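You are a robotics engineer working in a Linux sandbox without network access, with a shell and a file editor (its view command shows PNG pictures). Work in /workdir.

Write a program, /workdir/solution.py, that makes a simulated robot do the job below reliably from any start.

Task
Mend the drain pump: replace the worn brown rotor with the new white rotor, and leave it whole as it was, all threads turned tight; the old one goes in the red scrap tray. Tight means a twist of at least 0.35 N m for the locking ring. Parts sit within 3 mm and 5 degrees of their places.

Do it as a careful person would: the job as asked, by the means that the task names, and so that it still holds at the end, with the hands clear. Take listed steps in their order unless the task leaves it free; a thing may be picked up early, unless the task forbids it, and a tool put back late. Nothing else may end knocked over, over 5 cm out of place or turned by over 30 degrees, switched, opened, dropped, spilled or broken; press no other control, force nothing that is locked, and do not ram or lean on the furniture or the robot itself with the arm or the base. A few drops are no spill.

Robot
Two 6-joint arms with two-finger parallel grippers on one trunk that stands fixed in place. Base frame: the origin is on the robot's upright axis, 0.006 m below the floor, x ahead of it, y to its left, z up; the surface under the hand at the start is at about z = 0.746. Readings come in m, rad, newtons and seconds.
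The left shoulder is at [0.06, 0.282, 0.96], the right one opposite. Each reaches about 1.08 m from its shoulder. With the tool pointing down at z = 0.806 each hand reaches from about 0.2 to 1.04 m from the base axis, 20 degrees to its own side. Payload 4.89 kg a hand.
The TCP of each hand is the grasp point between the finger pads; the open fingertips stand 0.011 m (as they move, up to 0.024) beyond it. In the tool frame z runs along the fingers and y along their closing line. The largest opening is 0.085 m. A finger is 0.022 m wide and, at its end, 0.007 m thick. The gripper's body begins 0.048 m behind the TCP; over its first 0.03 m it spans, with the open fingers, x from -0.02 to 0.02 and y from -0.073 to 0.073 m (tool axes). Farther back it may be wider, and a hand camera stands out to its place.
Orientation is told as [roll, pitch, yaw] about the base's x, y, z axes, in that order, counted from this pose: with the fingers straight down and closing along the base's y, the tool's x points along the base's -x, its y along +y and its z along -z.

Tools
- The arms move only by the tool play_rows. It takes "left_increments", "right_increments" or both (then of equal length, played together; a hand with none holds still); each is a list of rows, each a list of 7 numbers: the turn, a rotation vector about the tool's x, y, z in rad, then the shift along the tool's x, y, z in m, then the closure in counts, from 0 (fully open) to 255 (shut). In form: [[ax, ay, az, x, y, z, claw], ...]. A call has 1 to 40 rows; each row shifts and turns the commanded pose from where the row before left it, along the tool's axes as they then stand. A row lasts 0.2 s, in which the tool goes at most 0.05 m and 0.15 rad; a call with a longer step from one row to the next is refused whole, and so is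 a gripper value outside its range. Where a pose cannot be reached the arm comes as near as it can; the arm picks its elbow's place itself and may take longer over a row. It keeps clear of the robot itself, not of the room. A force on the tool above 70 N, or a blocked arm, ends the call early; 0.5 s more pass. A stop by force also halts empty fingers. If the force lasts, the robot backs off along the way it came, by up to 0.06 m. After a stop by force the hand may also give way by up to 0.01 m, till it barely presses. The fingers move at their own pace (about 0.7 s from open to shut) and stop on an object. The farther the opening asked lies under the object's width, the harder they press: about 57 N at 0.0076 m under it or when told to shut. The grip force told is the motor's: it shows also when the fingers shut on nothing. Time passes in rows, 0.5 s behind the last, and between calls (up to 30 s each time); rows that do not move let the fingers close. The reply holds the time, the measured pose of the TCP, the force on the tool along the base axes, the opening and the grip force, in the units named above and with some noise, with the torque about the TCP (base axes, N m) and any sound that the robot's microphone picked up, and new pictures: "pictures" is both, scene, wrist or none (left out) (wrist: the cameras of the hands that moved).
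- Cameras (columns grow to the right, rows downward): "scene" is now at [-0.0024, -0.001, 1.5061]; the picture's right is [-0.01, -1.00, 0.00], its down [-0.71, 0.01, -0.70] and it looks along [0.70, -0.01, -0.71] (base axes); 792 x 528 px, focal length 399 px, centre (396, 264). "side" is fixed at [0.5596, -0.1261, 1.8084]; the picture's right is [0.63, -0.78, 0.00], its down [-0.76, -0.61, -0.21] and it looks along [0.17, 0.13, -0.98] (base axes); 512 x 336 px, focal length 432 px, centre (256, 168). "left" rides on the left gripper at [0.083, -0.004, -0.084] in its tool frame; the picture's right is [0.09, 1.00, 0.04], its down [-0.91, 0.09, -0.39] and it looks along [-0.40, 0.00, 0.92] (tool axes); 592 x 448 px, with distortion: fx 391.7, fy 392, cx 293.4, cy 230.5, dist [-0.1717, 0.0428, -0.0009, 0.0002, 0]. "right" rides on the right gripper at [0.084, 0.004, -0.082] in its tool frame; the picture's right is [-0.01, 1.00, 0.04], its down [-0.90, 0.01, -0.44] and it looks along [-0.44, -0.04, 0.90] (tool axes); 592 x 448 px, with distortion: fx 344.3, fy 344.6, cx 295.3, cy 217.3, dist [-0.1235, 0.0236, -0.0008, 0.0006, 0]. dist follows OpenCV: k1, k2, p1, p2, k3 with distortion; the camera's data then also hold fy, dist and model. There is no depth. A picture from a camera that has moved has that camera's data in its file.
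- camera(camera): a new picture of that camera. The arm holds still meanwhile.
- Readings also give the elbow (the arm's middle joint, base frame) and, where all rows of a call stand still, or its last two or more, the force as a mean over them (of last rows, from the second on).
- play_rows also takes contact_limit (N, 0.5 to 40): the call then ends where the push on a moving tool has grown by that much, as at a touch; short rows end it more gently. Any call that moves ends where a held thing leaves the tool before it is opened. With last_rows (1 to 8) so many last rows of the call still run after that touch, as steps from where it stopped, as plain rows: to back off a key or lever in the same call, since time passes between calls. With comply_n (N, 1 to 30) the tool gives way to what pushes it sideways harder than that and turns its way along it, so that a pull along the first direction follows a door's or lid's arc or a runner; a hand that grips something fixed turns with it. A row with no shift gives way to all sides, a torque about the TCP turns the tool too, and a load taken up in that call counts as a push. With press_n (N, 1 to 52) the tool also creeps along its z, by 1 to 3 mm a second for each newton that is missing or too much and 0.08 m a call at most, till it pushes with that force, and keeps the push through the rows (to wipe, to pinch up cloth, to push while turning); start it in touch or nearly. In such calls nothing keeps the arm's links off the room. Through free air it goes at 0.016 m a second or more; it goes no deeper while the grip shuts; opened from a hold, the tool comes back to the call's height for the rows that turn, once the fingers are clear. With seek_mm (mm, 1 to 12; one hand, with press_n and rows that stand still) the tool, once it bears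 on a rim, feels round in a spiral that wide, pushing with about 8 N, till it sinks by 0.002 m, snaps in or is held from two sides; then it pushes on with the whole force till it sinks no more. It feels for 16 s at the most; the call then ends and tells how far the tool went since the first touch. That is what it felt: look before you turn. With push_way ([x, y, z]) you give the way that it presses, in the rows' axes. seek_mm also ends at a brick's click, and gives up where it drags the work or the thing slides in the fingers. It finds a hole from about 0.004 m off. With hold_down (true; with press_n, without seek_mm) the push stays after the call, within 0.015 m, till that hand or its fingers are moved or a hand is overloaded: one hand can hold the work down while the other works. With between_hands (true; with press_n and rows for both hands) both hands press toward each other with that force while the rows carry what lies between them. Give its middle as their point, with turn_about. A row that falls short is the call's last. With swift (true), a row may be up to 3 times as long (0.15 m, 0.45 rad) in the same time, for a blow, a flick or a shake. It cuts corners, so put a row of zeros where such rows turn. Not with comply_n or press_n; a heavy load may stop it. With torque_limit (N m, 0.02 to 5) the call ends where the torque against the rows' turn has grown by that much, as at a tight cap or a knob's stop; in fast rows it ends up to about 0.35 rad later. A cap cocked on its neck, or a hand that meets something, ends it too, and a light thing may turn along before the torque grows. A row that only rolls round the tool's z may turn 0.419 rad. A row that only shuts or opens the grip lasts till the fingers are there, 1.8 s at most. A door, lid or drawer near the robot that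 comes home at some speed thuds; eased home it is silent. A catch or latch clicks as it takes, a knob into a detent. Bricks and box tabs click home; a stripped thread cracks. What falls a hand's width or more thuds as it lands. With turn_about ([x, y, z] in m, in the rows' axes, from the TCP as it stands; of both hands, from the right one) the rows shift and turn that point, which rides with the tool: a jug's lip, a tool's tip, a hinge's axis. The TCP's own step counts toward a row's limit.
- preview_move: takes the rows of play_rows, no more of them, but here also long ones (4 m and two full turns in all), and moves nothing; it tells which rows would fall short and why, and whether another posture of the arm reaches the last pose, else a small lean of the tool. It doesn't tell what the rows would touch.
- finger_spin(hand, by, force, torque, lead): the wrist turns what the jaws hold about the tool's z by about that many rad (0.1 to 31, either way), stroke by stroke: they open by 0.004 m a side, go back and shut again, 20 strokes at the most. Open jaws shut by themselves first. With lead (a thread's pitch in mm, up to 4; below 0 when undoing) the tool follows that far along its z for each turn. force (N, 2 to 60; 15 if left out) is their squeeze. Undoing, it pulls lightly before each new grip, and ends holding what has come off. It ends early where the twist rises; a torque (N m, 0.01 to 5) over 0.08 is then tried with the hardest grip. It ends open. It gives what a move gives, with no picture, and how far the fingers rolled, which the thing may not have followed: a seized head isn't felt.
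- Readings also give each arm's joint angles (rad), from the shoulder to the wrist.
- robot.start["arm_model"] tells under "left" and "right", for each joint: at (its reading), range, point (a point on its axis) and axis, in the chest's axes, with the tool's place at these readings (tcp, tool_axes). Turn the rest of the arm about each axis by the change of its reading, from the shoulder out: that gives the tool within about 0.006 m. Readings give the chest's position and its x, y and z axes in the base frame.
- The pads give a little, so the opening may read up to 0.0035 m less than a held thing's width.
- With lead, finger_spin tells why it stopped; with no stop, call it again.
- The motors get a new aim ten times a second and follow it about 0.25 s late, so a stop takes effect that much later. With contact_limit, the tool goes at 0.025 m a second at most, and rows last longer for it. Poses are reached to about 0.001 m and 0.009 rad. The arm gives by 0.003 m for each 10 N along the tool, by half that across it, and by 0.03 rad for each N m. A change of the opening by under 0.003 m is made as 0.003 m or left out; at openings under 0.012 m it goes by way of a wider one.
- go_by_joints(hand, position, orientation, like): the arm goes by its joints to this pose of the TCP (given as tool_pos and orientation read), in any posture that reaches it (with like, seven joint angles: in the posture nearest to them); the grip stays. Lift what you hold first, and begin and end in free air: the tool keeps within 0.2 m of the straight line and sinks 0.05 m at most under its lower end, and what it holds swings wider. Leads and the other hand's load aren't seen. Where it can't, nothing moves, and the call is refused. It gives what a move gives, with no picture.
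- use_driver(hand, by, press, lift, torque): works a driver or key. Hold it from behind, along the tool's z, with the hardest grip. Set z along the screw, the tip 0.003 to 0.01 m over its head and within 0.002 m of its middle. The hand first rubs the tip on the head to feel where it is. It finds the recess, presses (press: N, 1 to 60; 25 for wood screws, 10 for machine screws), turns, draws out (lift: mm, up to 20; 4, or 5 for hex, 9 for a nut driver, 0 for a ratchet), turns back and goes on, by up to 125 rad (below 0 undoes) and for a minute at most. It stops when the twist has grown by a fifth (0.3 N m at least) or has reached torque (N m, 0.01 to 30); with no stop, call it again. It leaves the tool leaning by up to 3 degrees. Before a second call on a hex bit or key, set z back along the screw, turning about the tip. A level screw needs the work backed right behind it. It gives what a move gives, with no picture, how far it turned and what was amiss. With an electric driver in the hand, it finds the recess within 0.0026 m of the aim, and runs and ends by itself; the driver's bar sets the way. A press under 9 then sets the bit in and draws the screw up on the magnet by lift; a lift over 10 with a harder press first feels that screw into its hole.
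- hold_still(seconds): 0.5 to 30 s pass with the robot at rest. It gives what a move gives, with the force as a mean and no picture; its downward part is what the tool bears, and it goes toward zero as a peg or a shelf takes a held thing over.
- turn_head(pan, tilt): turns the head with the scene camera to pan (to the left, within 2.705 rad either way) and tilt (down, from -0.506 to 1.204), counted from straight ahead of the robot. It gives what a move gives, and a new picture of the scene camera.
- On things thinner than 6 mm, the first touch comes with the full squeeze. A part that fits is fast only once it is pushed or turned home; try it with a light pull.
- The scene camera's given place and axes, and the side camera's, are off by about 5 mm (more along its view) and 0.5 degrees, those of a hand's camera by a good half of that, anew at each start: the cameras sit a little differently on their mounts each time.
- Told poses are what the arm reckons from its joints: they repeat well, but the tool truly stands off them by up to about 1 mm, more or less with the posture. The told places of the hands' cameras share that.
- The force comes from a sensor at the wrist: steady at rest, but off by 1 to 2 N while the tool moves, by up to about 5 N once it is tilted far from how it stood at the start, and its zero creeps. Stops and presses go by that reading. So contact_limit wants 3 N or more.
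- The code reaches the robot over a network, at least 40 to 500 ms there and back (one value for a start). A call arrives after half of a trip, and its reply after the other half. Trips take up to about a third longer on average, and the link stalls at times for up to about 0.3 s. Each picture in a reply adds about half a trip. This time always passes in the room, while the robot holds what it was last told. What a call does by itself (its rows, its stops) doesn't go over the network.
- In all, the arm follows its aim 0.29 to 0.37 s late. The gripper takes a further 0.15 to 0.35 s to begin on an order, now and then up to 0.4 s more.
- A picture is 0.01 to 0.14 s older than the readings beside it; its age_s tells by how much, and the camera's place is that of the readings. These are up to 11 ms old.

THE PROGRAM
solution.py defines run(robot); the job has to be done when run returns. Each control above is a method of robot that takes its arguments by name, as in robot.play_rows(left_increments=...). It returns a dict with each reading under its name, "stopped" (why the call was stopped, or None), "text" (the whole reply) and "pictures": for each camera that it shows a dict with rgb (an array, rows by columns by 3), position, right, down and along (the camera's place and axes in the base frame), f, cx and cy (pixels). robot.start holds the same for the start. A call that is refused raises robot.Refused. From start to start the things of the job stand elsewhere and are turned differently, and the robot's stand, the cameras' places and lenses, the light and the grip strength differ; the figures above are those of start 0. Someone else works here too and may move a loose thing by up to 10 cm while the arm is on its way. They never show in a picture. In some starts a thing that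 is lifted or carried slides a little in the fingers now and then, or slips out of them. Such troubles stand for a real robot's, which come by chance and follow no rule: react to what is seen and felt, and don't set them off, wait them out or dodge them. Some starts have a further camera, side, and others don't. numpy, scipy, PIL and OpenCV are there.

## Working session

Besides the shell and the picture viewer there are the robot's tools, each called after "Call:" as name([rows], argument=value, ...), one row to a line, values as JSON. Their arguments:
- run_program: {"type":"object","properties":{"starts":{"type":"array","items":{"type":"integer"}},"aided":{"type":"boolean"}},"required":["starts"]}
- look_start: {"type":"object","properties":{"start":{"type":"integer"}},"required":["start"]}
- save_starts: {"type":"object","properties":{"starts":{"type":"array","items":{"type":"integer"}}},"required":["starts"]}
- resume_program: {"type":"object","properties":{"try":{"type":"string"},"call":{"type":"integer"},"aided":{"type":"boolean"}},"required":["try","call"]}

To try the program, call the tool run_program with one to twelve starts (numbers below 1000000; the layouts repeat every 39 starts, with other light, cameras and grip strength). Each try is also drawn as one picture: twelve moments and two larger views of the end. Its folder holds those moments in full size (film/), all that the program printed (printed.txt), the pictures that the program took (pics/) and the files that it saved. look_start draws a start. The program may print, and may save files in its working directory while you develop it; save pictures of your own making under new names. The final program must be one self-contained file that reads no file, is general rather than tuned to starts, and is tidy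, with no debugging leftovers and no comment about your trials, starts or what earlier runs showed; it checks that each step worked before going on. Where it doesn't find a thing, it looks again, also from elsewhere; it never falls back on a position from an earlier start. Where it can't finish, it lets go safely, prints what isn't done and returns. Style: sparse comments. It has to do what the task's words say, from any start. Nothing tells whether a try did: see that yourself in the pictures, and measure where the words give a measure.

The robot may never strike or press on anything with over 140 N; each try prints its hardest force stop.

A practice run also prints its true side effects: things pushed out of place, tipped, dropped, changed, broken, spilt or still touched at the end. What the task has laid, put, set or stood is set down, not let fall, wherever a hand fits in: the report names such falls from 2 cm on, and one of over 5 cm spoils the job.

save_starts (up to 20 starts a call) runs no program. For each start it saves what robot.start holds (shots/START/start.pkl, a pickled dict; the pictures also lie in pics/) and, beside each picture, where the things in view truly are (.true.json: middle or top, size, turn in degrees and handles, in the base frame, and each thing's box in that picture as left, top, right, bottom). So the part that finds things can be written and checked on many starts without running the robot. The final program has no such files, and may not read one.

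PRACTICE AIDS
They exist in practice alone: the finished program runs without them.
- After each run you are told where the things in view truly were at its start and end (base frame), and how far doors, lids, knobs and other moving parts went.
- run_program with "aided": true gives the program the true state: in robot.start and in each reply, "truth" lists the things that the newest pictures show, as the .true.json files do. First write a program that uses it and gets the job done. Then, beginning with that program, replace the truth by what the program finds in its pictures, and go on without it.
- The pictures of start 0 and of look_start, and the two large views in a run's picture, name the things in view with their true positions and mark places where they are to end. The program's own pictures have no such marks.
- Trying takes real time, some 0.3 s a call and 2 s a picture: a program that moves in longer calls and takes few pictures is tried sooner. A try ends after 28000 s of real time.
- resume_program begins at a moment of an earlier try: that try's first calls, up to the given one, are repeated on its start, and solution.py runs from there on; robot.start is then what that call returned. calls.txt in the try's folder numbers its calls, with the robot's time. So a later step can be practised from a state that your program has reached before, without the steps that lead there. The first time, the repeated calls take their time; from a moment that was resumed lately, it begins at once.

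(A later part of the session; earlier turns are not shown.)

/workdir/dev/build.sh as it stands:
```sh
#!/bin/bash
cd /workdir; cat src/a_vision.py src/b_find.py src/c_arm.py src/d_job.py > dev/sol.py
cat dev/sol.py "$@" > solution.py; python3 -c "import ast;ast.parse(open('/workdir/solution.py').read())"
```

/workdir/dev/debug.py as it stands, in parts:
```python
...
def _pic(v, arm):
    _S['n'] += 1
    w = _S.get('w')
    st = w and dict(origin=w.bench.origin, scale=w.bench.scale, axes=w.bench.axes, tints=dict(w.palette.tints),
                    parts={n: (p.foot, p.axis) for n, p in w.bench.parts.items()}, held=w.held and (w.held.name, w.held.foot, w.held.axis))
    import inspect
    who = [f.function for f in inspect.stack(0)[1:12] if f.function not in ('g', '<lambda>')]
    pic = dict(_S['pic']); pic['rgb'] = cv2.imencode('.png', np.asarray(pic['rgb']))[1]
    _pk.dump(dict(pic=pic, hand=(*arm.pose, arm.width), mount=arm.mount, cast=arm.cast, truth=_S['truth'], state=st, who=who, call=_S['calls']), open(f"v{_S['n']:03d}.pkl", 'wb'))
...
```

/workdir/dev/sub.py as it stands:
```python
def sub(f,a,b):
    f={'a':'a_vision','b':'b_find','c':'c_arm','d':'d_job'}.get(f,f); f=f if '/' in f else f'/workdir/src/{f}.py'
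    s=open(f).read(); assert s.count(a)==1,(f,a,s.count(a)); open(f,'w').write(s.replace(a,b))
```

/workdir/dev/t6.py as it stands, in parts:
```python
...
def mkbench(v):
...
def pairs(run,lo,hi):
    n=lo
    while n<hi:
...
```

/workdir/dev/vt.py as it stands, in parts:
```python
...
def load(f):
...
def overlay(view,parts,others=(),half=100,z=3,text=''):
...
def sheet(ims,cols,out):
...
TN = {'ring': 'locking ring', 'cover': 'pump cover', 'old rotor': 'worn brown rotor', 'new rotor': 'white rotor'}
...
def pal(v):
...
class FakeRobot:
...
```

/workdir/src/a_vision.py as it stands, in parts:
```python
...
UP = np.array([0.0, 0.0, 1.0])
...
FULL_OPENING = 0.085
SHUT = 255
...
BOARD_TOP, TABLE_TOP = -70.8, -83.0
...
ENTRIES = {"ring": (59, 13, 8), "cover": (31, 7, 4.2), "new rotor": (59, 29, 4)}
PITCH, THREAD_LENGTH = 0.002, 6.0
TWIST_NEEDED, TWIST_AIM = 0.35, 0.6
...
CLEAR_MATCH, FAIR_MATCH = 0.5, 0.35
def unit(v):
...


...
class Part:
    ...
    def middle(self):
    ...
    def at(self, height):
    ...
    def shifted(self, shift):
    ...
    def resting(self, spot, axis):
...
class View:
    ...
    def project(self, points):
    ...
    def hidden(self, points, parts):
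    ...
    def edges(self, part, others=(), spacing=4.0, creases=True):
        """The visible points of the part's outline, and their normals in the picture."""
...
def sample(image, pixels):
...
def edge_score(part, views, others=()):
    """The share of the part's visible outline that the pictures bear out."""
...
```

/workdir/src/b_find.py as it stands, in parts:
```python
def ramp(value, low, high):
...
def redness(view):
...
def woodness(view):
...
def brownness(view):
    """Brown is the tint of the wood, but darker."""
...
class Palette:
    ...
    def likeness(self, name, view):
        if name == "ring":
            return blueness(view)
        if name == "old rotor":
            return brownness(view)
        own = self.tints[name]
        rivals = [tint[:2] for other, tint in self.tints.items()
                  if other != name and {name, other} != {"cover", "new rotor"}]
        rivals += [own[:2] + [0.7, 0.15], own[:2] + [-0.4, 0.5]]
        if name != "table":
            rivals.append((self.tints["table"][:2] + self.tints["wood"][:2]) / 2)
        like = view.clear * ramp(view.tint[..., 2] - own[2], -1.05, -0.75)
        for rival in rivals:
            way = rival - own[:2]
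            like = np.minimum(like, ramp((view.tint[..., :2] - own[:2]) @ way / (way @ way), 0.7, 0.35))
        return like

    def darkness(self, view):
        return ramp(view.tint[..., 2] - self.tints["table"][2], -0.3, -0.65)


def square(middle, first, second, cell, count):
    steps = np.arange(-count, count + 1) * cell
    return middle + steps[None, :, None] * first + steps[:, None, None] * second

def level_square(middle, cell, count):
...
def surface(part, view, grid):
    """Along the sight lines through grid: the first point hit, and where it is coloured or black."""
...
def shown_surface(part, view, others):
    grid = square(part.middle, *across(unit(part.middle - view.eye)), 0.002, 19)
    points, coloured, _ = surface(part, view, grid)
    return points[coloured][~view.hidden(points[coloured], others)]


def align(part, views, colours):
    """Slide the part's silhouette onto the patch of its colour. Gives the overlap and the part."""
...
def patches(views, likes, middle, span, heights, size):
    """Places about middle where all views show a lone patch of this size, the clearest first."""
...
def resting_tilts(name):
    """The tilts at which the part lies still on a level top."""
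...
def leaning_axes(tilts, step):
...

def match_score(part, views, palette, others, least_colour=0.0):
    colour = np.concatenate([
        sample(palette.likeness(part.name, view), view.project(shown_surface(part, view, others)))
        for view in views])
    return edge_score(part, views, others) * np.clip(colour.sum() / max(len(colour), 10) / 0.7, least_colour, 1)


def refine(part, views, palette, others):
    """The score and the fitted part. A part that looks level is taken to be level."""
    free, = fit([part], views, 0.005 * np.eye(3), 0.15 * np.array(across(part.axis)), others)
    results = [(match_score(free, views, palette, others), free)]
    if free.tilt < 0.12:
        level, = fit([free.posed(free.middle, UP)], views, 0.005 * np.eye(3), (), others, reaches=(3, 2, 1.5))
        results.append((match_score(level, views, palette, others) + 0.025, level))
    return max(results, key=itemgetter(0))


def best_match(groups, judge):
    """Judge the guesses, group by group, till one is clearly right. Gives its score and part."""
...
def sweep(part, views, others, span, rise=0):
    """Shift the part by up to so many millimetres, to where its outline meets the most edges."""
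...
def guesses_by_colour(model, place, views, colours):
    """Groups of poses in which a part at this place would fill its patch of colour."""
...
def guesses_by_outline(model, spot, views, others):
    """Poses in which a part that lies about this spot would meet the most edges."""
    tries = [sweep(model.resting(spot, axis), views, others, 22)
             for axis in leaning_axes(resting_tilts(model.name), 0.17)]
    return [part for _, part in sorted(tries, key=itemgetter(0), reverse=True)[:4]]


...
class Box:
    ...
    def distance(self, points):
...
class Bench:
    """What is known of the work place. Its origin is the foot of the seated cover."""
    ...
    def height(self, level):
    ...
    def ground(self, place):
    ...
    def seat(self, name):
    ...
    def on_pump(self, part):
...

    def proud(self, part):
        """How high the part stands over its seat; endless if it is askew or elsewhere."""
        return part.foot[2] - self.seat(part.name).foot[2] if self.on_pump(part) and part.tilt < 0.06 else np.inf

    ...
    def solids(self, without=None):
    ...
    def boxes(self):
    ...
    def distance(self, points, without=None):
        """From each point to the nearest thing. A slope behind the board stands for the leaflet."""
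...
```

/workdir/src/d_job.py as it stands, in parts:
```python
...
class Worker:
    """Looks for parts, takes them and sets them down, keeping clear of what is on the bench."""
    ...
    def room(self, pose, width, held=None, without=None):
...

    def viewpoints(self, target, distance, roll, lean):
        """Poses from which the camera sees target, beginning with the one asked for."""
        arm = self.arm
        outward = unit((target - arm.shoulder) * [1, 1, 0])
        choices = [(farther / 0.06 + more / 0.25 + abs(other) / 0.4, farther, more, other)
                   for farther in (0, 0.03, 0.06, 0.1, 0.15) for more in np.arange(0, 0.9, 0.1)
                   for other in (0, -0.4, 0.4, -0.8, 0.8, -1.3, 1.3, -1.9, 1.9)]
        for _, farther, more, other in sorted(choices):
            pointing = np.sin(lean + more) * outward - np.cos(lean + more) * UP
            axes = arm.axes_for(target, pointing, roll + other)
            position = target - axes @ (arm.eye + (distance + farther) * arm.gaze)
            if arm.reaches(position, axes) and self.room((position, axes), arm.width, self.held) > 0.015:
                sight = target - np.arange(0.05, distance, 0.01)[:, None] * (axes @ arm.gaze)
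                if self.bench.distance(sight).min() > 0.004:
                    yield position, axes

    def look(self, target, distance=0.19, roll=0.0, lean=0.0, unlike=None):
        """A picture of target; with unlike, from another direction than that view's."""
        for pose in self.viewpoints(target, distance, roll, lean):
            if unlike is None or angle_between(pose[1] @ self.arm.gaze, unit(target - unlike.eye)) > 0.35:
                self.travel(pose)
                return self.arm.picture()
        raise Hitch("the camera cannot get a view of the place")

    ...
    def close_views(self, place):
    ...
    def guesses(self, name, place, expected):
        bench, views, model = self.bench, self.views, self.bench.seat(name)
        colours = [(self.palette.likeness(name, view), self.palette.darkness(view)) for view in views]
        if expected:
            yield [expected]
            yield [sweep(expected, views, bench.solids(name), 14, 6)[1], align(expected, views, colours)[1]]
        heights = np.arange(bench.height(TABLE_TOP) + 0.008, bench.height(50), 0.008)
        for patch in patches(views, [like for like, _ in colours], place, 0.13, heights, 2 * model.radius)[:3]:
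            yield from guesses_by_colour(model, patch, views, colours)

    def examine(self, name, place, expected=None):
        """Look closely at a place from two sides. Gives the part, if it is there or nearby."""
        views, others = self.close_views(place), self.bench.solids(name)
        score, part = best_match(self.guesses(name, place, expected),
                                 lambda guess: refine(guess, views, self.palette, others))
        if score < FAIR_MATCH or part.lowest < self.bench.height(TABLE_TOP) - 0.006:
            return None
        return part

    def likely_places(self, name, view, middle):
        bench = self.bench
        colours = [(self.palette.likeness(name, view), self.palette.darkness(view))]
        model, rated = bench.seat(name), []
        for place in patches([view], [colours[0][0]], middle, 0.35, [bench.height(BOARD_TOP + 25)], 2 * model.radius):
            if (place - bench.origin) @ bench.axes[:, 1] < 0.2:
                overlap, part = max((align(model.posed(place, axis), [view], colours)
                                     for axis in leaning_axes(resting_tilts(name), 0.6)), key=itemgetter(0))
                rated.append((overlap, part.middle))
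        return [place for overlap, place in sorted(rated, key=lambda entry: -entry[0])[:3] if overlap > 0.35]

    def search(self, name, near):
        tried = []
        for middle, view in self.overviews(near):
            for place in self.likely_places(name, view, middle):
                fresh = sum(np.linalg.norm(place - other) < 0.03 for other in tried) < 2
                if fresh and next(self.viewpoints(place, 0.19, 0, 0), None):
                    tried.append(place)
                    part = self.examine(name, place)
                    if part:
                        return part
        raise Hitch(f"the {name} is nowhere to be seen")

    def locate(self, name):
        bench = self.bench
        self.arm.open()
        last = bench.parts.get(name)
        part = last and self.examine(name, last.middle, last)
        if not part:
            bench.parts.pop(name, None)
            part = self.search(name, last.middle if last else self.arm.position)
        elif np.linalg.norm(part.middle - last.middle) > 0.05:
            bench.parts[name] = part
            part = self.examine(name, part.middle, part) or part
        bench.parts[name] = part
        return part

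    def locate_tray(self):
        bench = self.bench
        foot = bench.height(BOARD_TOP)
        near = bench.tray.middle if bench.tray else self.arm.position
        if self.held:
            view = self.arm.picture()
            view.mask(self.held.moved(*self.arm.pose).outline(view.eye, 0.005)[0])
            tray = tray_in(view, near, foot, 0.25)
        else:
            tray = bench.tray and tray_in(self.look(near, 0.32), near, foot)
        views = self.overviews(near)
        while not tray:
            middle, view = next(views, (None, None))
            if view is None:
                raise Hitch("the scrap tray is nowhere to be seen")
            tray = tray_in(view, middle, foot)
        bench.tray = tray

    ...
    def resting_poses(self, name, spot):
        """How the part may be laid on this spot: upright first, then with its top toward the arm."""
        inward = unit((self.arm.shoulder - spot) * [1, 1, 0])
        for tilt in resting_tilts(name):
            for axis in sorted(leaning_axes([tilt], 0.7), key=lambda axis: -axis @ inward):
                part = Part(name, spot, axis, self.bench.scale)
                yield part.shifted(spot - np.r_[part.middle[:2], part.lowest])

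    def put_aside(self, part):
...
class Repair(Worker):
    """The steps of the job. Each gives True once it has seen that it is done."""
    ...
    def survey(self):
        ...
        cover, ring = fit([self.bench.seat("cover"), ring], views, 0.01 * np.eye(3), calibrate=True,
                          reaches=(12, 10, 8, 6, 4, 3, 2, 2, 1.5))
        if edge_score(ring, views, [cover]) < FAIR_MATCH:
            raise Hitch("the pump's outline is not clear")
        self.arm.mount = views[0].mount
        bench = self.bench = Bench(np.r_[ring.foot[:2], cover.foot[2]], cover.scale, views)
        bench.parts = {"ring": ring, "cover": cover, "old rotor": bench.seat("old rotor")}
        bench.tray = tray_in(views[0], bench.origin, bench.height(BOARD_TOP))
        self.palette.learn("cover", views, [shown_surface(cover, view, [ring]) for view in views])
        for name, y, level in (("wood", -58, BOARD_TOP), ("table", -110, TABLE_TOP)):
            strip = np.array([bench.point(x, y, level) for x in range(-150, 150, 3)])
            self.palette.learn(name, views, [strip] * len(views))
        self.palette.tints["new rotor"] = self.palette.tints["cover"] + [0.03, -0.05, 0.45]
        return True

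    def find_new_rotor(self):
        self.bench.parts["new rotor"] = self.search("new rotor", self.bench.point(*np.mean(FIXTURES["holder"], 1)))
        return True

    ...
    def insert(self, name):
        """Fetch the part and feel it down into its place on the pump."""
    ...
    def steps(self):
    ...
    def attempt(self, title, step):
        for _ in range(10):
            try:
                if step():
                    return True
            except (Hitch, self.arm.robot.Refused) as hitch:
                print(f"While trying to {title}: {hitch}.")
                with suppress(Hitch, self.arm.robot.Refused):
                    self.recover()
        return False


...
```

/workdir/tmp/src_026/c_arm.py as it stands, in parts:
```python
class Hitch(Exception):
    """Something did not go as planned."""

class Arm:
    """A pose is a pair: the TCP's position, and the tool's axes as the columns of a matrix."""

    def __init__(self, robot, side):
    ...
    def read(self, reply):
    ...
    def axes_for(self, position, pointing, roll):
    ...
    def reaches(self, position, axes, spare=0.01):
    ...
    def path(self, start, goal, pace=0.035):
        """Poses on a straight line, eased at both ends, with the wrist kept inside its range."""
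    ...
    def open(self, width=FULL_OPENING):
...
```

View /workdir/tmp/o.png

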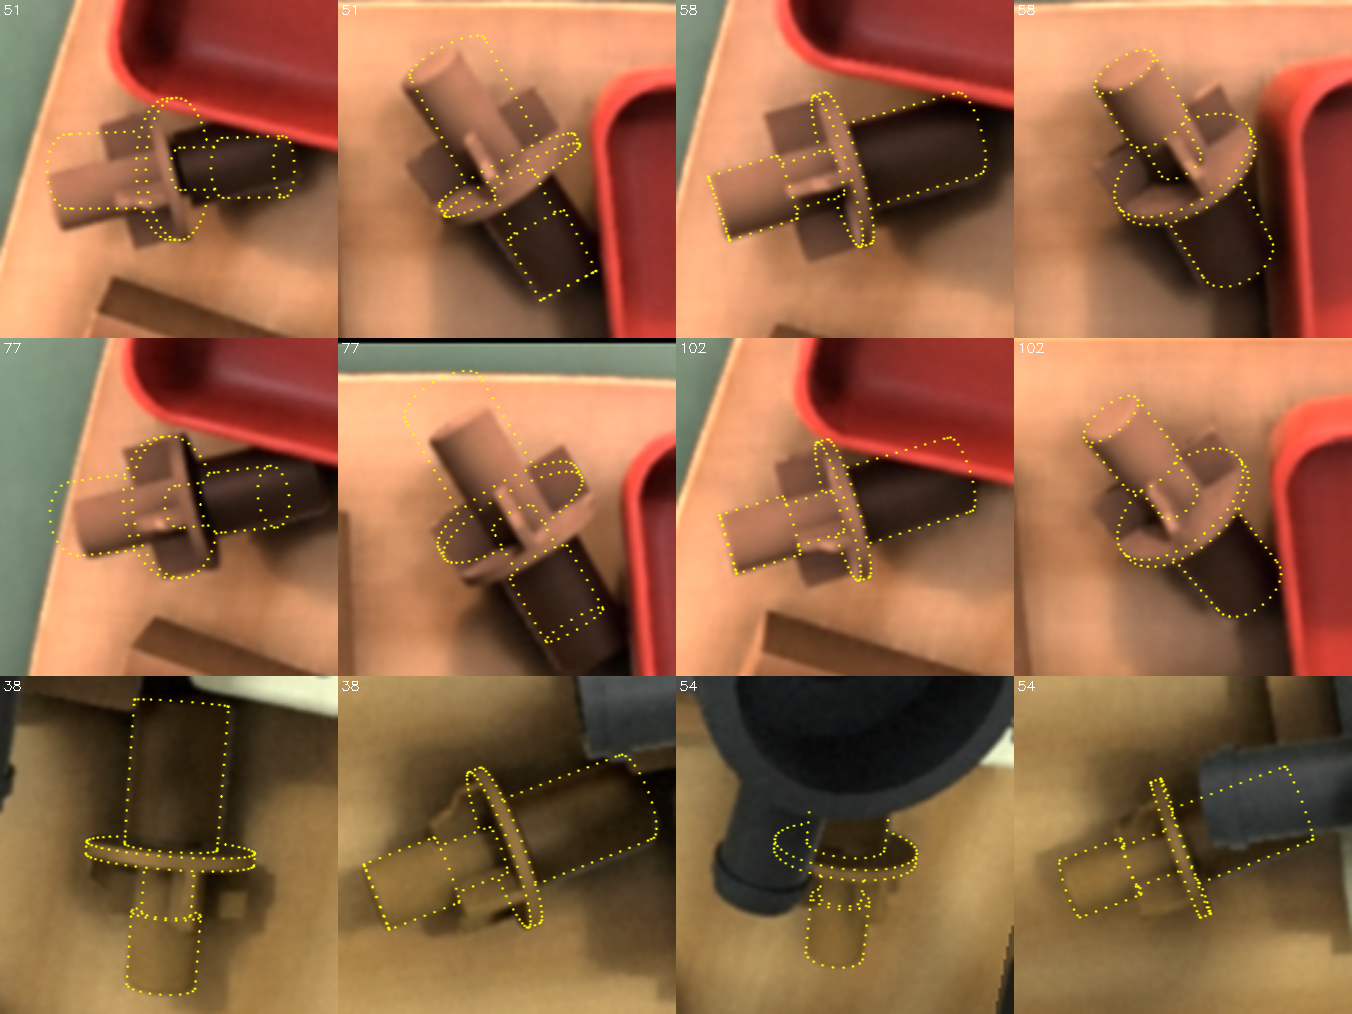

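```bash
cd /workdir && cat > dev/e1.py <<'E'
from sub import sub
sub('b','''        if name == "old rotor":
            return brownness(view)
''','''        if name == "old rotor":
            return woodness(view) * (1 - redness(view))
''')
sub('b','''        return ramp(view.tint[..., 2] - self.tints["table"][2], -0.3, -0.65)
''','''        return ramp(view.tint[..., 2] - self.tints["table"][2], -0.3, -0.65)

    def marks(self, name, view):
        """Where the view has what sets this part off from the bench, and where it has a magnet's black."""
        return brownness(view) if name == "old rotor" else self.likeness(name, view), self.darkness(view)
''')
sub('b','''    points, coloured, _ = surface(part, view, grid)
    return points[coloured][~view.hidden(points[coloured], others)]
''','''    points, *kinds = surface(part, view, grid)
    return [points[kind][~view.hidden(points[kind], others)] for kind in kinds]
''')
s=open('/workdir/src/b_find.py').read()
a=s.index('def match_score'); b=s.index('def refine')
s=s[:a]+'''def match_score(part, views, palette, others, least_colour=0.0):
    coloured, black = [], []
    for view in views:
        own, magnet = map(view.project, shown_surface(part, view, others))
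        coloured.extend(sample(palette.likeness(part.name, view), own))
        black.extend(sample(palette.darkness(view), magnet))
    colour = min(sum(coloured) / max(len(coloured), 10) / 0.7, (sum(black) + 10) / (len(black) + 10) / 0.6)
    return edge_score(part, views, others) * np.clip(colour, least_colour, 1)


'''+s[b:]
open('/workdir/src/b_find.py','w').write(s)
sub('b','''others, 22)
             for axis in leaning_axes(resting_tilts(model.name), 0.17)]
    return [part for _, part in sorted(tries, key=itemgetter(0), reverse=True)[:4]]''','''others, 22)
             for axis in leaning_axes(resting_tilts(model.name), 0.085)]
    return [part for _, part in sorted(tries, key=itemgetter(0), reverse=True)[:5]]''')
sub('d','''        colours = [(self.palette.likeness(name, view), self.palette.darkness(view)) for view in views]
        if expected:
            yield [expected]
            yield [sweep(expected, views, bench.solids(name), 14, 6)[1], align(expected, views, colours)[1]]
        heights = np.arange(bench.height(TABLE_TOP) + 0.008, bench.height(50), 0.008)
        for patch in patches(views, [like for like, _ in colours], place, 0.13, heights, 2 * model.radius)[:3]:
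            yield from guesses_by_colour(model, patch, views, colours)
''','''        colours, others = [self.palette.marks(name, view) for view in views], bench.solids(name)
        if expected:
            yield [expected]
            yield [sweep(expected, views, others, 14, 6)[1], align(expected, views, colours)[1]]
        yield [model, sweep(model, views, others, 3, 8)[1]]
        heights = np.arange(bench.height(TABLE_TOP) + 0.008, bench.height(50), 0.008)
        spots = patches(views, [like for like, _ in colours], place, 0.13, heights, 2 * model.radius)
        for spot in spots[:3]:
            yield from guesses_by_colour(model, spot, views, colours)
        for spot in [spot for spot in spots if bench.distance(spot[None], name)[0] > 0][:4]:
            yield guesses_by_outline(model, bench.ground(spot), views, others)
''')
sub('d','''        colours = [(self.palette.likeness(name, view), self.palette.darkness(view))]
''','''        colours = [self.palette.marks(name, view)]
''')
sub('d','''[shown_surface(cover, view, [ring]) for''','''[shown_surface(cover, view, [ring])[0] for''')
sub('d','''        for tilt in resting_tilts(name):
            for axis in sorted(leaning_axes([tilt], 0.7), key=lambda axis: -axis @ inward):
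                part = Part(name, spot, axis, self.bench.scale)
                yield part.shifted(spot - np.r_[part.middle[:2], part.lowest])
''','''        for tilt in sorted([*resting_tilts(name), *RIGHTS_ITSELF.get(name, ())]):
            for axis in sorted(leaning_axes([tilt], 0.7), key=lambda axis: -axis @ inward):
                yield self.bench.seat(name).resting(spot, axis)
''')
sub('a','''PITCH, THREAD_LENGTH''','''# Tilts from which a part that is let go rocks back onto its foot.
RIGHTS_ITSELF = {"cover": (0.3, 0.5)}
PITCH, THREAD_LENGTH''')
E
cd dev && ./py e1.py && cd .. && dev/build.sh dev/debug.py && cat > dev/t8.py <<'E'
from t6 import *
import sys
def exam(views,name,expected=None):
    b=mkbench(views[0]); w=Worker(None,b); w.palette=pal(views[0]); w.views=views
    A=sum(np.eye(3)-np.outer(v.axes[:,2],v.axes[:,2]) for v in views); place=np.linalg.solve(A,sum((np.eye(3)-np.outer(v.axes[:,2],v.axes[:,2]))@v.eye for v in views))
    s,q=best_match(w.guesses(name,place,expected),lambda g:refine(g,views,w.palette,b.solids(name)))
    return s,q,place,b
if __name__=='__main__':
    run,lo,hi,name=sys.argv[1],int(sys.argv[2]),int(sys.argv[3]),sys.argv[4]
    c=None
    for n,views in pairs(run,lo,hi):
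        for v in views:
            if TN[name] in v.d['truth']: c=np.array(v.d['truth'][TN[name]]['centre'])
        t0=time.time(); s,q,place,b=exam(views,name)
        vis=min(sample(v.clear,v.project(c[None]))[0] for v in views)
        print(f"{n}:off{np.linalg.norm((place-c)[:2])*100:.0f}{'v' if vis==1 else '-'} s{s:.2f} e{np.linalg.norm(q.middle-c)*1000 if q else -1:.0f} {time.time()-t0:.0f}s",end=' | ',flush=True)
    print()
E
cd dev && (./py t8.py 026_start30 51 121 'old rotor' > ../tmp/a.txt & ./py t8.py 026_start18 35 103 'old rotor' > ../tmp/b.txt; wait; cat ../tmp/a.txt ../tmp/b.txt; ./py t8.py 026_start34 36 45 'old rotor';  ./py t8.py 026_start35 34 38 'old rotor'; ./py t8.py 026_start30 17 26 'ring')
```

```text
51:off4v s0.46 e1 9s | 54:off14- s0.54 e1 8s | 56:off15- s0.22 e129 8s | 58:off6v s0.49 e1 9s | 61:off12- s0.59 e1 4s | 63:off2v s0.45 e1 8s | 65:off6v s0.45 e104 9s | 68:off7v s0.47 e1 9s | 70:off4v s0.45 e1 10s | 72:off18- s0.23 e156 8s | 75:off9v s0.52 e1 5s | 77:off8v s0.50 e1 5s | 79:off14- s0.31 e211 10s | 82:off20- s0.09 e248 6s | 84:off13- s0.26 e60 10s | 86:off14- s0.27 e65 10s | 89:off7v s0.41 e1 9s | 91:off23- s0.40 e213 9s | 93:off11- s0.46 e1 9s | 97:off26- s0.25 e219 7s | 99:off23- s0.31 e219 10s | 102:off2v s0.44 e1 10s | 104:off27- s0.25 e207 6s | 107:off27- s0.28 e213 5s | 109:off8v s0.45 e1 10s | 112:off12v s0.44 e1 9s | 114:off2v s0.46 e1 10s | 118:off1v s0.41 e1 9s | 
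35:off8v s0.21 e164 7s | 38:off1v s0.48 e0 10s | 40:off11v s0.24 e48 6s | 42:off11- s0.24 e85 5s | 45:off4v s0.34 e1 9s | 47:off12- s0.23 e26 7s | 50:off15v s0.38 e1 9s | 52:off14v s0.50 e2 4s | 54:off6v s0.38 e1 10s | 57:off25- s0.25 e166 10s | 59:off13- s0.25 e53 9s | 61:off14- s0.25 e89 6s | 64:off3v s0.43 e1 11s | 66:off10v s0.56 e0 5s | 69:off42- s0.03 e89 0s | 71:off21- s0.22 e63 10s | 73:off26- s0.21 e132 10s | 76:off20- s0.22 e87 7s | 78:off21- s0.27 e82 8s | 80:off31- s0.07 e264 6s | 84:off2v s0.46 e1 10s | 86:off12v s0.44 e2 9s | 89:off11- s0.66 e1 5s | 92:off8v s0.45 e1 7s | 94:off4v s0.47 e1 9s | 97:off16- s0.15 e101 10s | 100:off15v s0.19 e89 11s | 
36:off2v s0.71 e1 0s | 39:off4v s0.53 e1 0s | 41:off9v s0.60 e1 0s | 43:off4v s0.72 e1 0s | 
34:off2v s0.46 e0 10s | 37:off1v s0.52 e1 5s | 
17:off0v s0.85 e1 0s | 20:off4v s0.82 e1 0s | 23:off3v s0.80 e1 0s | 
```

```bash
cd /workdir && cat > dev/t7.py <<'E'
from t8 import *
name='old rotor'; ims=[]
for run,ns in (('026_start30',(65,91,79,99)),):
    for n in ns:
        views=[rv(run,n),rv(run,n+1)]
        s,q,place,b=exam(views,name); o=b.solids(name)
        print(n,round(s,2),'tilt',round(np.degrees(q.tilt)),'local',((q.middle-b.origin)@b.axes/b.scale).round(),'lowest',round((q.lowest-b.origin[2])/b.scale),'dist',b.distance(np.array([q.at(h) for h in (5,28,52)]),name),[len(v.edges(q,o,creases=False)[0]) for v in views])
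        ims+=[overlay(v,[q],o,half=90,z=1.8,text=str(n)) for v in views]
sheet(ims,4,'/workdir/tmp/o.png')
E
cd dev && ./py t7.py
```

```text
65 0.45 tilt 75 local [ 22.   1. -51.] lowest -67 dist [-0.0073 -0.0019  0.0038] [18, 57]
91 0.4 tilt 48 local [143.  -1. -65.] lowest -91 dist [-0.0096 -0.0136  0.0013] [69, 60]
79 0.31 tilt 21 local [142. -11. -49.] lowest -79 dist [-0.0124  0.0015  0.0221] [42, 71]
99 0.31 tilt 46 local [150.  -5. -65.] lowest -92 dist [-0.01   -0.0135  0.0019] [63, 57]
```

View /workdir/tmp/o.png

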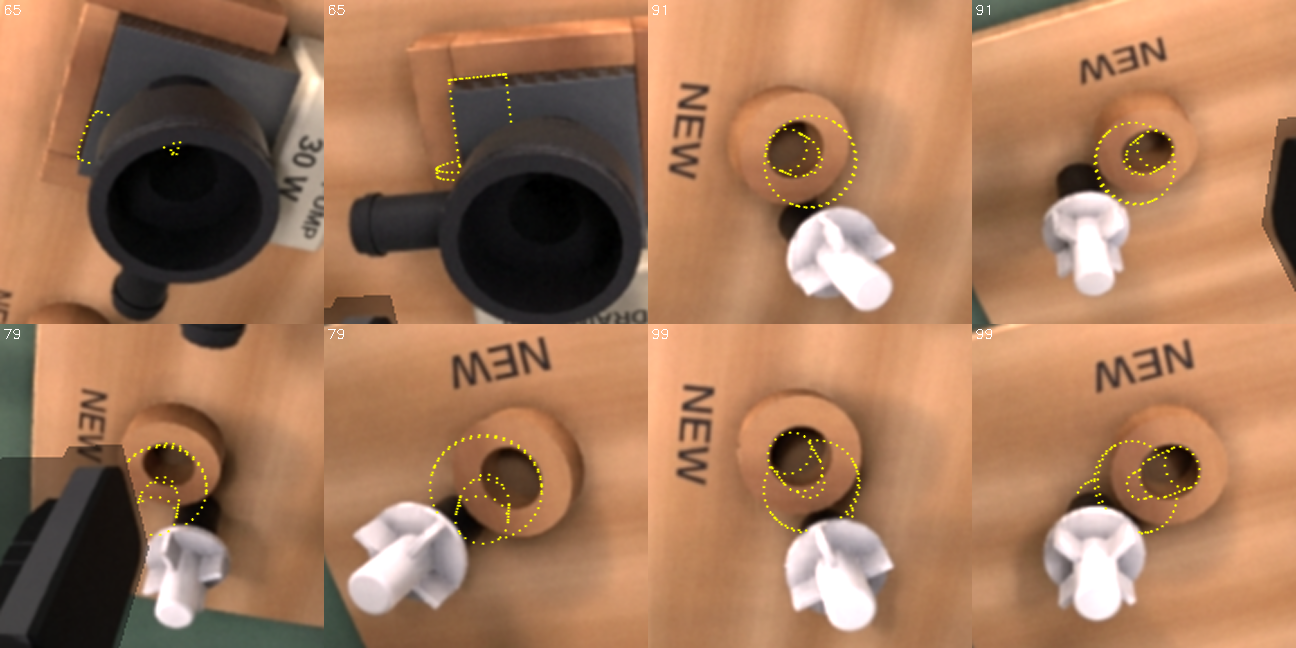

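```bash
cd /workdir && cat > dev/e1.py <<'E'
from sub import sub
sub('b','''    def proud(self, part):''','''    def admits(self, part):
        """Whether the part could be there without reaching into the bench or a fixture."""
        if part.lowest < min(self.ground(point)[2] for point in (part.foot, part.at(part.length / part.scale))) - 0.006:
            return False
        return "rotor" not in part.name or all(box.distance(part.middle) > 0 for box in self.boxes()[:3] + self.boxes()[4:5])

    def proud(self, part):''')
s=open('/workdir/src/b_find.py').read()
a=s.index('    def admits'); b=s.index('    def proud')
s=s[:a]+'''    def admits(self, part):
        """Whether the part could be there without reaching into something solid."""
        floor = min(self.ground(point)[2] for point in level_square(part.middle, part.radius, 1).reshape(-1, 3))
        buried = self.distance(part.middle[None], part.name)[0] < 0 and not self.on_pump(part)
        return part.lowest > floor - 0.006 and not (buried and "rotor" in part.name)

'''+s[b:]
open('/workdir/src/b_find.py','w').write(s)
s=open('/workdir/src/d_job.py').read()
a=s.index('    def examine'); b=s.index('    def likely_places')
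s=s[:a]+'''    def match(self, name, place, expected):
        views, others = self.close_views(place), self.bench.solids(name)

        def judge(guess):
            score, part = refine(guess, views, self.palette, others)
            return score * self.bench.admits(part), part

        return best_match(self.guesses(name, place, expected), judge)

    def examine(self, name, place, expected=None):
        """Look closely at a place from two sides. Gives the part, if it is there or nearby."""
        score, part = self.match(name, place, expected)
        if score > FAIR_MATCH and np.linalg.norm(part.middle - place) > 0.05:
            self.bench.parts[name] = part
            closer = self.match(name, part.middle, part)
            if closer[0] > FAIR_MATCH or score < CLEAR_MATCH:
                score, part = closer
        self.bench.parts.pop(name, None)
        if score > FAIR_MATCH:
            self.bench.parts[name] = part
        return self.bench.parts.get(name)

'''+s[b:]
a=s.index('    def locate(self'); b=s.index('    def locate_tray')
s=s[:a]+'''    def locate(self, name):
        self.arm.open()
        last = self.bench.parts.get(name)
        part = last and self.examine(name, last.middle, last)
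        return part or self.search(name, last.middle if last else self.arm.position)

'''+s[b:]
open('/workdir/src/d_job.py','w').write(s)
sub('d','''        self.bench.parts["new rotor"] = self.search(''','''        self.search(''')
sub('d','''if self.bench.distance(sight).min() > 0.004:''','''if self.bench.distance(sight).min() > (0.004 if target[2] > self.bench.height(-25) else 0.013):''')
sub('d','''raise Hitch(f"the {name} is nowhere to be seen")''','''raise Lost(f"the {name} is nowhere to be seen")''')
sub('d','''raise Hitch("the scrap tray is nowhere to be seen")''','''raise Lost("the scrap tray is nowhere to be seen")''')
sub('c','''

class Arm:''','''

class Lost(Hitch):
    """A search of the whole bench was in vain."""


class Arm:''')
sub('d','''        for _ in range(10):
            try:
                if step():
                    return True
            except (Hitch, self.arm.robot.Refused) as hitch:
                print(f"While trying to {title}: {hitch}.")
''','''        patience = 14
        while patience > 0:
            patience -= 1
            try:
                if step():
                    return True
            except (Hitch, self.arm.robot.Refused) as hitch:
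                print(f"While trying to {title}: {hitch}.")
                patience -= 6 * isinstance(hitch, Lost)
''')
E
cd dev && ./py e1.py && cd .. && cat > dev/mkresume.py <<'E'
import sys,pickle,base64
run,n,step=sys.argv[1],int(sys.argv[2]),int(sys.argv[3])
d=pickle.load(open(f'/workdir/runs/{run}/v{n:03d}.pkl','rb'))
side='left' if 'arm left' in open(f'/workdir/runs/{run}/printed.txt').read() else 'right'
blob=base64.b64encode(pickle.dumps((d['state'],d['mount'],d['cast']))).decode()
open('/workdir/dev/res.py','w').write(f'''
import base64
def _restore(robot):
    st, mount, cast = _pk.loads(base64.b64decode("{blob}"))
    arm = Arm(robot, "{side}"); arm.mount, arm.cast = mount, cast
    arm.claw = int(np.clip(SHUT * (1 - arm.width / FULL_OPENING), 0, SHUT))
    b = Bench.__new__(Bench); b.origin, b.scale, b.axes, b.tray = st['origin'], st['scale'], st['axes'], None
    b.parts = {{n: Part(n, *p, st['scale']) for n, p in st['parts'].items()}}
    if st.get('tray'): b.tray = Box(*st['tray'])
    r = Repair(arm, b); r.palette.tints = st['tints']
    if st['held']: r.held = Part(*st['held'], st['scale']); arm.claw, arm.held_width = SHUT, arm.width
    return r
def _run(robot):
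    r = _restore(robot)
    for title, step in r.steps()[{step}:{sys.argv[4] if len(sys.argv)>4 else ''}]:
        if not r.attempt(title, step):
            print("Not done", title); return
    print("Done")
''')
print('call',d['call'],d['who'][:5],list(d['state']['parts']))
E
python3 - <<'E'
import sys; sys.path.insert(0,'/workdir/dev')
from sub import sub
sub('/workdir/dev/debug.py',"tints=dict(w.palette.tints),","tints=dict(w.palette.tints), tray=w.bench.tray and (w.bench.tray.middle, w.bench.tray.axes, w.bench.tray.half),")
E
cd dev && ./py mkresume.py 026_start31 90 6 7 && cd .. && dev/build.sh dev/debug.py dev/res.py
```

```text
call 250 ['look', 'close_views', 'examine', 'locate', 'insert'] ['ring', 'old rotor', 'new rotor', 'cover']
```

Call:
resume_program(try="026_start31", call=250, aided=true)

```text
start 31: the program ran to its end; ended at 718 s after 54 calls; force stops 0; side effects: none; picture: runs/027_start31/film.png
truly, at the start (base frame, m): white rotor middle [0.908, -0.245, 0.786], turned -17.0 degrees; pump cover middle [0.826, -0.087, 0.852], turned -49.0 degrees; locking ring middle [0.826, -0.087, 0.837], turned -118.0 degrees; red scrap tray top [0.743, 0.068, 0.76], turned -58.0 degrees; red scrap tray middle [0.743, 0.068, 0.769], turned -58.0 degrees; long silver link middle [0.663, 0.317, 0.754], turned -159.0 degrees; pump motor middle [0.848, -0.082, 0.795], turned -49.0 degrees; pump work board middle [0.858, -0.059, 0.76], turned -49.0 degrees
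truly, at the end (base frame, m): white rotor middle [0.826, -0.087, 0.817], turned 10.0 degrees; pump cover middle [0.826, -0.086, 0.852], turned 4.0 degrees; locking ring middle [0.708, -0.201, 0.752], turned 125.0 degrees; worn brown rotor middle [0.748, 0.069, 0.79], turned -49.0 degrees; red scrap tray top [0.743, 0.068, 0.76], turned -58.0 degrees; pump motor middle [0.848, -0.081, 0.795], turned -49.0 degrees; pump work board middle [0.858, -0.059, 0.76], turned -49.0 degrees; red scrap tray middle [0.743, 0.068, 0.769], turned -58.0 degrees; drain pump leaflet middle [1.111, 0.027, 0.876], turned -46.0 degrees
```

```bash
cd /workdir && cat > dev/story.sh <<'E'
#!/bin/bash
grep "examine\|took\|let go\|INJ\|While\|Done\|done\|ABORT\|tap_in\|Error\|   !" $1/printed.txt | grep -v "changed by as much" | sed 's/first.*//; s/in hand.*//' | cut -c1-${W:-150}
E
chmod +x dev/story.sh; dev/story.sh runs/027_start31; cd dev && ./py mkresume.py 026_start18 34 4 5 && cd .. && dev/build.sh dev/debug.py dev/res.py; grep "v34\]" runs/026_start18/printed.txt | head -2
```

```text
[ 609.3 c4 v2] examine new rotor mid [ 0.8266 -0.0856  0.8197] tilt 0.0  ERR [-0.4  0.4  2.7] truetilt 0 yaw 11.0 best 0.75 of 2 
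[ 619.0 c8 v4] examine cover mid [ 0.5593 -0.1866  0.7655] tilt 107.8  ERR [0.3 0.4 2.5] truetilt 108 yaw -19.0 best 0.82 of 1 
[ 638.1 c17 v7] took cover slant 64 tilt 44 roll 0.97 w 0.0264 0.0267 
[ 655.0 c24 v9] let go cover [ 0.649  -0.0903  0.7503] F [ 0.  -2.  -0.2]
[ 669.2 c31 v11] examine cover mid [ 0.6476 -0.0906  0.7682] tilt 0.0  ERR [-0.4  0.4  2.2] truetilt 0 yaw 5.0 best 0.81 of 12 
[ 681.6 c37 v13] took cover slant 0 tilt 0 roll -0.08 w 0.0264 0.0267 
[ 703.5 c47 v15] tap_in True -1.7 calls 2
[ 703.5 c47 v15] let go cover [ 0.8268 -0.0861  0.8332] F [ 1.14 -1.09  2.04]
[ 717.1 c54 v17] examine cover mid [ 0.8264 -0.0864  0.8541] tilt 0.0  ERR [ 0.4 -0.4  2.1] truetilt 0 yaw 4.0 best 0.87 of 2 
Done
call 118 ['look', 'locate_tray', 'scrap_old_rotor', 'attempt', 'run'] ['new rotor', 'ring', 'cover', 'old rotor']
[ 235.1 c118 v34] tray [0.6651 0.0478 0.7727] [0.114 0.134 0.028] [0.669, 0.05, 0.771]
```

Call:
resume_program(try="026_start18", call=118, aided=true)

```text
start 18: the program ran to its end; ended at 246 s after 11 calls; force stops 0; side effects: pump worn was dropped, not set down; pump cover was dropped, not set down; picture: runs/028_start18/film.png
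truly, at the start (base frame, m): white rotor middle [0.786, -0.283, 0.762], turned 132.0 degrees; pump cover middle [0.753, -0.082, 0.85], turned -50.0 degrees; locking ring middle [0.753, -0.082, 0.834], turned -50.0 degrees; red scrap tray top [0.669, 0.05, 0.762], turned 130.0 degrees; red scrap tray middle [0.669, 0.05, 0.771], turned 130.0 degrees; long silver link middle [0.564, 0.325, 0.759], turned -147.0 degrees; pump motor middle [0.774, -0.077, 0.796], turned -50.0 degrees; pump work board middle [0.783, -0.056, 0.762], turned -50.0 degrees
truly, at the end (base frame, m): white rotor middle [0.786, -0.283, 0.762], turned 132.0 degrees; pump cover middle [0.555, -0.061, 0.768], turned -54.0 degrees; locking ring middle [0.62, -0.168, 0.754], turned 155.0 degrees; red scrap tray top [0.669, 0.05, 0.762], turned 130.0 degrees; red scrap tray middle [0.669, 0.05, 0.771], turned 130.0 degrees; pump motor middle [0.773, -0.077, 0.796], turned -50.0 degrees; pump work board middle [0.783, -0.056, 0.762], turned -50.0 degrees; drain pump leaflet middle [0.933, 0.167, 0.879], turned -51.0 degrees; long silver link middle [0.564, 0.325, 0.759], turned -147.0 degrees
```

```bash
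cd /workdir && dev/story.sh runs/028_start18; cd dev && ./py mkresume.py 026_start30 50 4 5 && cd .. && dev/build.sh dev/debug.py dev/res.py
```

```text
While trying to put the worn rotor in the scrap tray: the camera cannot get a view of the place.
While trying to put the worn rotor in the scrap tray: the camera cannot get a view of the place.
While trying to put the worn rotor in the scrap tray: the camera cannot get a view of the place.
While trying to put the worn rotor in the scrap tray: the camera cannot get a view of the place.
While trying to put the worn rotor in the scrap tray: the camera cannot get a view of the place.
ABORT
call 160 ['look', 'locate_tray', 'scrap_old_rotor', 'attempt', 'run'] ['new rotor', 'ring', 'cover', 'old rotor']
```

```bash
cd /workdir && cat > dev/e1.py <<'E'
from sub import sub
s=open('/workdir/src/d_job.py').read()
a=s.index('    def viewpoints'); b=s.index('    def look')
s=s[:a]+'''    def viewpoints(self, target, distance, roll, lean):
        """Poses that aim the camera at target: first those with a free view that are most as asked for."""
        arm = self.arm
        outward = unit((target - arm.shoulder) * [1, 1, 0])
        choices = sorted((farther / 0.06 + more / 0.25 + abs(other) / 0.4, farther, more, other)
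                         for farther in (0, 0.03, 0.06, 0.1, 0.15) for more in np.arange(0, 0.9, 0.1)
                         for other in (0, -0.4, 0.4, -0.8, 0.8, -1.3, 1.3, -1.9, 1.9))
        blocked = []
        for _, farther, more, other in choices:
            pointing = np.sin(lean + more) * outward - np.cos(lean + more) * UP
            axes = arm.axes_for(target, pointing, roll + other)
            pose = target - axes @ (arm.eye + (distance + farther) * arm.gaze), axes
            if arm.reaches(*pose) and self.room(pose, arm.width, self.held) > 0.015:
                sight = target - np.arange(0.05, distance, 0.01)[:, None] * (axes @ arm.gaze)
                gap = self.bench.distance(sight).min()
                if gap > (0.004 if target[2] > self.bench.height(-25) else 0.013):
                    yield pose
                else:
                    blocked.append((round(gap, 2), pose))
        yield from (pose for _, pose in sorted(blocked, key=itemgetter(0), reverse=True))

'''+s[b:]
open('/workdir/src/d_job.py','w').write(s)
sub('d','''        views, others = self.close_views(place), self.bench.solids(name)

        def judge(guess):
            score, part''','''        if not next(self.viewpoints(place, 0.19, 0, 0), None):
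            return 0, None
        views, others = self.close_views(place), self.bench.solids(name)

        def judge(guess):
            score, part''')
sub('d','''                fresh = sum(np.linalg.norm(place - other) < 0.03 for other in tried) < 2
                if fresh and next(self.viewpoints(place, 0.19, 0, 0), None):''','''                if sum(np.linalg.norm(place - other) < 0.03 for other in tried) < 2:''')
E
cd dev && ./py e1.py && ./py mkresume.py 026_start18 34 4 5 && cd .. && dev/build.sh dev/debug.py dev/res.py
```

```text
call 118 ['look', 'locate_tray', 'scrap_old_rotor', 'attempt', 'run'] ['new rotor', 'ring', 'cover', 'old rotor']
```

Call:
resume_program(try="026_start18", call=118, aided=true)

```text
start 18: the program ran to its end; ended at 429 s after 50 calls; force stops 0; side effects: pump worn was dropped, not set down; pump cover was dropped, not set down; picture: runs/029_start18/film.png
truly, at the start (base frame, m): white rotor middle [0.786, -0.283, 0.762], turned 132.0 degrees; pump cover middle [0.753, -0.082, 0.85], turned -50.0 degrees; locking ring middle [0.753, -0.082, 0.834], turned -50.0 degrees; red scrap tray top [0.669, 0.05, 0.762], turned 130.0 degrees; red scrap tray middle [0.669, 0.05, 0.771], turned 130.0 degrees; long silver link middle [0.564, 0.325, 0.759], turned -147.0 degrees; pump motor middle [0.774, -0.077, 0.796], turned -50.0 degrees; pump work board middle [0.783, -0.056, 0.762], turned -50.0 degrees
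truly, at the end (base frame, m): white rotor middle [0.786, -0.283, 0.762], turned 132.0 degrees; pump cover middle [0.555, -0.061, 0.768], turned -54.0 degrees; locking ring middle [0.62, -0.168, 0.754], turned 155.0 degrees; worn brown rotor middle [0.823, -0.11, 0.774], turned -137.0 degrees; red scrap tray top [0.669, 0.05, 0.762], turned 130.0 degrees; pump motor middle [0.773, -0.077, 0.796], turned -50.0 degrees; pump work board middle [0.783, -0.056, 0.762], turned -50.0 degrees; red scrap tray middle [0.669, 0.05, 0.771], turned 130.0 degrees; drain pump leaflet middle [0.933, 0.167, 0.879], turned -51.0 degrees; long silver link middle [0.564, 0.325, 0.759], turned -147.0 degrees
```

```bash
cd /workdir && dev/story.sh runs/029_start18; cd dev && ./py mkresume.py 026_start30 50 4 5 && cd .. && dev/build.sh dev/debug.py dev/res.py
```

```text
[ 247.6 c7 v3] examine old rotor NONE best 0.2 of 50 
[ 267.6 c13 v6] examine old rotor NONE best 0.26 of 49 
[ 305.4 c21 v10] examine old rotor mid [ 0.8226 -0.1099  0.7744] tilt 75.4  ERR [-0.4  0.1  0.4] truetilt 76 yaw -137.0 best 0.49 of 104 
While trying to put the worn rotor in the scrap tray: the arm fell short of its aim.
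[ 335.1 c28 v13] examine old rotor mid [ 0.8224 -0.11    0.7747] tilt 75.6  ERR [-0.6 -0.   0.7] truetilt 76 yaw -137.0 best 0.49 of 53 
While trying to put the worn rotor in the scrap tray: the arm fell short of its aim.
[ 364.4 c35 v16] examine old rotor mid [ 0.8228 -0.11    0.7743] tilt 75.3  ERR [-0.2 -0.   0.3] truetilt 76 yaw -137.0 best 0.5 of 55 
While trying to put the worn rotor in the scrap tray: the arm fell short of its aim.
[ 394.7 c42 v19] examine old rotor mid [ 0.8226 -0.1102  0.7743] tilt 75.3  ERR [-0.4 -0.2  0.3] truetilt 76 yaw -137.0 best 0.51 of 1 
While trying to put the worn rotor in the scrap tray: the arm fell short of its aim.
[ 412.3 c49 v22] examine old rotor mid [ 0.8226 -0.11    0.7744] tilt 75.3  ERR [-0.4 -0.   0.4] truetilt 76 yaw -137.0 best 0.49 of 54 
While trying to put the worn rotor in the scrap tray: the arm fell short of its aim.
ABORT
call 160 ['look', 'locate_tray', 'scrap_old_rotor', 'attempt', 'run'] ['new rotor', 'ring', 'cover', 'old rotor']
```

Call:
resume_program(try="026_start30", call=160, aided=true)

```text
start 30: the program ran to its end; ended at 432 s after 51 calls; force stops 0; side effects: none; picture: runs/030_start30/film.png
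truly, at the start (base frame, m): white rotor middle [0.899, -0.094, 0.781], turned -16.0 degrees; pump cover middle [0.793, 0.019, 0.84], turned -49.0 degrees; locking ring middle [0.793, 0.019, 0.826], turned -49.0 degrees; worn brown rotor middle [0.793, 0.019, 0.809], turned -49.0 degrees; red scrap tray top [0.697, 0.144, 0.758], turned 139.0 degrees; long silver link middle [0.573, 0.403, 0.755], turned -119.0 degrees; red scrap tray middle [0.697, 0.144, 0.768], turned 139.0 degrees; pump motor middle [0.813, 0.024, 0.79], turned -49.0 degrees
truly, at the end (base frame, m): white rotor middle [0.899, -0.094, 0.781], turned -16.0 degrees; pump cover middle [0.742, -0.186, 0.763], turned -45.0 degrees; locking ring middle [0.666, -0.07, 0.751], turned 156.0 degrees; worn brown rotor middle [0.655, 0.282, 0.758], turned -132.0 degrees; red scrap tray top [0.697, 0.144, 0.758], turned 139.0 degrees; red scrap tray middle [0.697, 0.144, 0.768], turned 139.0 degrees; long silver link middle [0.573, 0.403, 0.755], turned -119.0 degrees; drain pump leaflet middle [0.959, 0.283, 0.875], turned -39.0 degrees; pump motor middle [0.813, 0.024, 0.79], turned -48.0 degrees; pump work board middle [0.821, 0.044, 0.758], turned -49.0 degrees
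```

```bash
cd /workdir && dev/story.sh runs/030_start30
```

```text
[ 331.7 c7 v3] examine old rotor mid [0.7176 0.0572 0.7694] tilt 74.0  ERR [-0.4 -0.8  0.4] truetilt 76 yaw 76.0 best 0.46 of 55 
[ 364.0 c19 v7] took old rotor slant 48 tilt 29 roll -1.57 w 0.0128 0.0129 
While trying to put the worn rotor in the scrap tray: the arm fell short of its aim.
[ 377.8 c24 v8] let go old rotor [0.633  0.1897 0.7462] F [-1.2  0.1  1. ]
[ 402.5 c37 v13] examine old rotor mid [0.655 0.282 0.758] tilt 75.1  ERR [ 0. -0.  0.] truetilt 76 yaw -132.0 best 0.62 of 21 
While trying to put the worn rotor in the scrap tray: the arm fell short of its aim.
While trying to put the worn rotor in the scrap tray: the arm fell short of its aim.
While trying to put the worn rotor in the scrap tray: the arm fell short of its aim.
While trying to put the worn rotor in the scrap tray: the arm fell short of its aim.
ABORT
```

```bash
cd /workdir && sed -n 1,14p runs/030_start30/printed.txt | cut -c1-200; grep -rh "out of reach" runs/0*/printed.txt | head -3 | cut -c1-400; cat > dev/t9.py <<'E'
from vt import *
r=FakeRobot(30); m=r.start['arm_model']['right']
for k in m: print(k,np.array(m[k]).round(3).tolist())
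a=Arm(r,'right'); print(a.shoulder,a.hand_length,a.wrist_length,a.wrist_aside,a.length,a.roll_limit)
E
cd dev; ./py t9.py
```

```text
[   0.0 c0 v0] arm right rough [0.7923 0.0185 0.82  ]
[   0.0 c0 v0] == put the worn rotor in the scrap tray cpu 0.9
[ 322.3 c2 v1] tray [0.6981 0.1414 0.7687] [0.114 0.134 0.028] [0.697, 0.144, 0.768]
[ 331.7 c7 v3] examine old rotor mid [0.7176 0.0572 0.7694] tilt 74.0  ERR [-0.4 -0.8  0.4] truetilt 76 yaw 76.0 best 0.46 of 55 first [0.06, 0.05]
[ 351.4 c11 v5] spot [0.5861 0.2424 0.7434] local [-0.3044 -0.0034 -0.0766]
[ 364.0 c19 v7] took old rotor slant 48 tilt 29 roll -1.57 w 0.0128 0.0129 in hand [-42.6  -0.7  54. ] F [ 1.22 -0.51 -1.03]
[ 366.1 c21 v8] hold old rotor mid [0.7172 0.0579 0.7983] tilt 75.4  ERR [ 0.2 -0.1 -0.7] truetilt 76 yaw 82.0 in hand [-43.3  -0.5  54.9] [43.6  0.3] best 0.82 of 11 first [0.42, 0.5]
While trying to put the worn rotor in the scrap tray: the arm fell short of its aim.
[ 377.8 c24 v8]    ! stopped in row 26 (right hand): the force on the tool changed by as much as was asked
[ 377.8 c24 v8] feel True -140.3 [0.6284 0.1731 0.814 ] F [-1.2  0.1  1. ]
[ 377.8 c24 v8] let go old rotor [0.633  0.1897 0.7462] F [-1.2  0.1  1. ]
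[ 384.7 c28 v9] tray [0.6981 0.1444 0.7687] [0.114 0.134 0.028] [0.697, 0.144, 0.768]
[ 402.5 c37 v13] examine old rotor mid [0.655 0.282 0.758] tilt 75.1  ERR [ 0. -0.  0.] truetilt 76 yaw -132.0 best 0.62 of 21 first [0.02, 0.03]
[ 413.7 c41 v15] spot [0.5661 0.2024 0.7434] local [-0.2881 -0.0451 -0.0766]
right hand out of reach, approached as far as the arm can: row 24 (row 24: the arm would meet the robot's body; short by 0.003 m and 0.0 rad)
['stopped', 'text', 't', 'left_tool_pos', 'left_orientation', 'left_ft_force', 'left_ft_torque', 'left_width', 'left_gripper_force', 'left_joint angles', 'left_elbow', 'right_tool_pos', 'right_orientation', 'right_ft_force', 'right_ft_torque', 'right_width', 'right_gripper_force', 'right_joint angles', 'right_elbow', 'right hand out of reach, approached as far as the arm can', "right joints allow 
at [0.036, 0.16, 0.0, 1.67, 1.83, 1.571, 0.037]
range [[-2.967, 2.967], [-1.658, 1.955], [0.0, 0.0], [0.035, 2.862], [-1.152, 4.765], [-2.967, 2.967], [-3.054, 3.054]]
point [[0.06, -0.42, 0.0], [0.055, -0.282, 0.0], [0.055, -0.282, 0.0], [0.128, -0.41, 0.42], [0.506, -0.397, 0.319], [0.502, -0.27, 0.319], [0.602, -0.266, 0.219]]
axis [[0.0, 0.0, 1.0], [-0.036, 0.999, 0.0], [0.0, 0.0, 0.0], [-0.036, 0.999, 0.0], [0.036, -0.999, 0.0], [-0.999, -0.036, 0.001], [-0.001, -0.0, -1.0]]Traceback (most recent call last):
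  File "/workdir/dev/t9.py", line 3, in <module>
    for k in m: print(k,np.array(m[k]).round(3).tolist())
                        ~~~~~~~~~~~~~~~~~~~~^^^
numpy._core._exceptions._UFuncOutputCastingError: Cannot cast ufunc 'multiply' output from dtype('float64') to dtype('bool') with casting rule 'same_kind'
```

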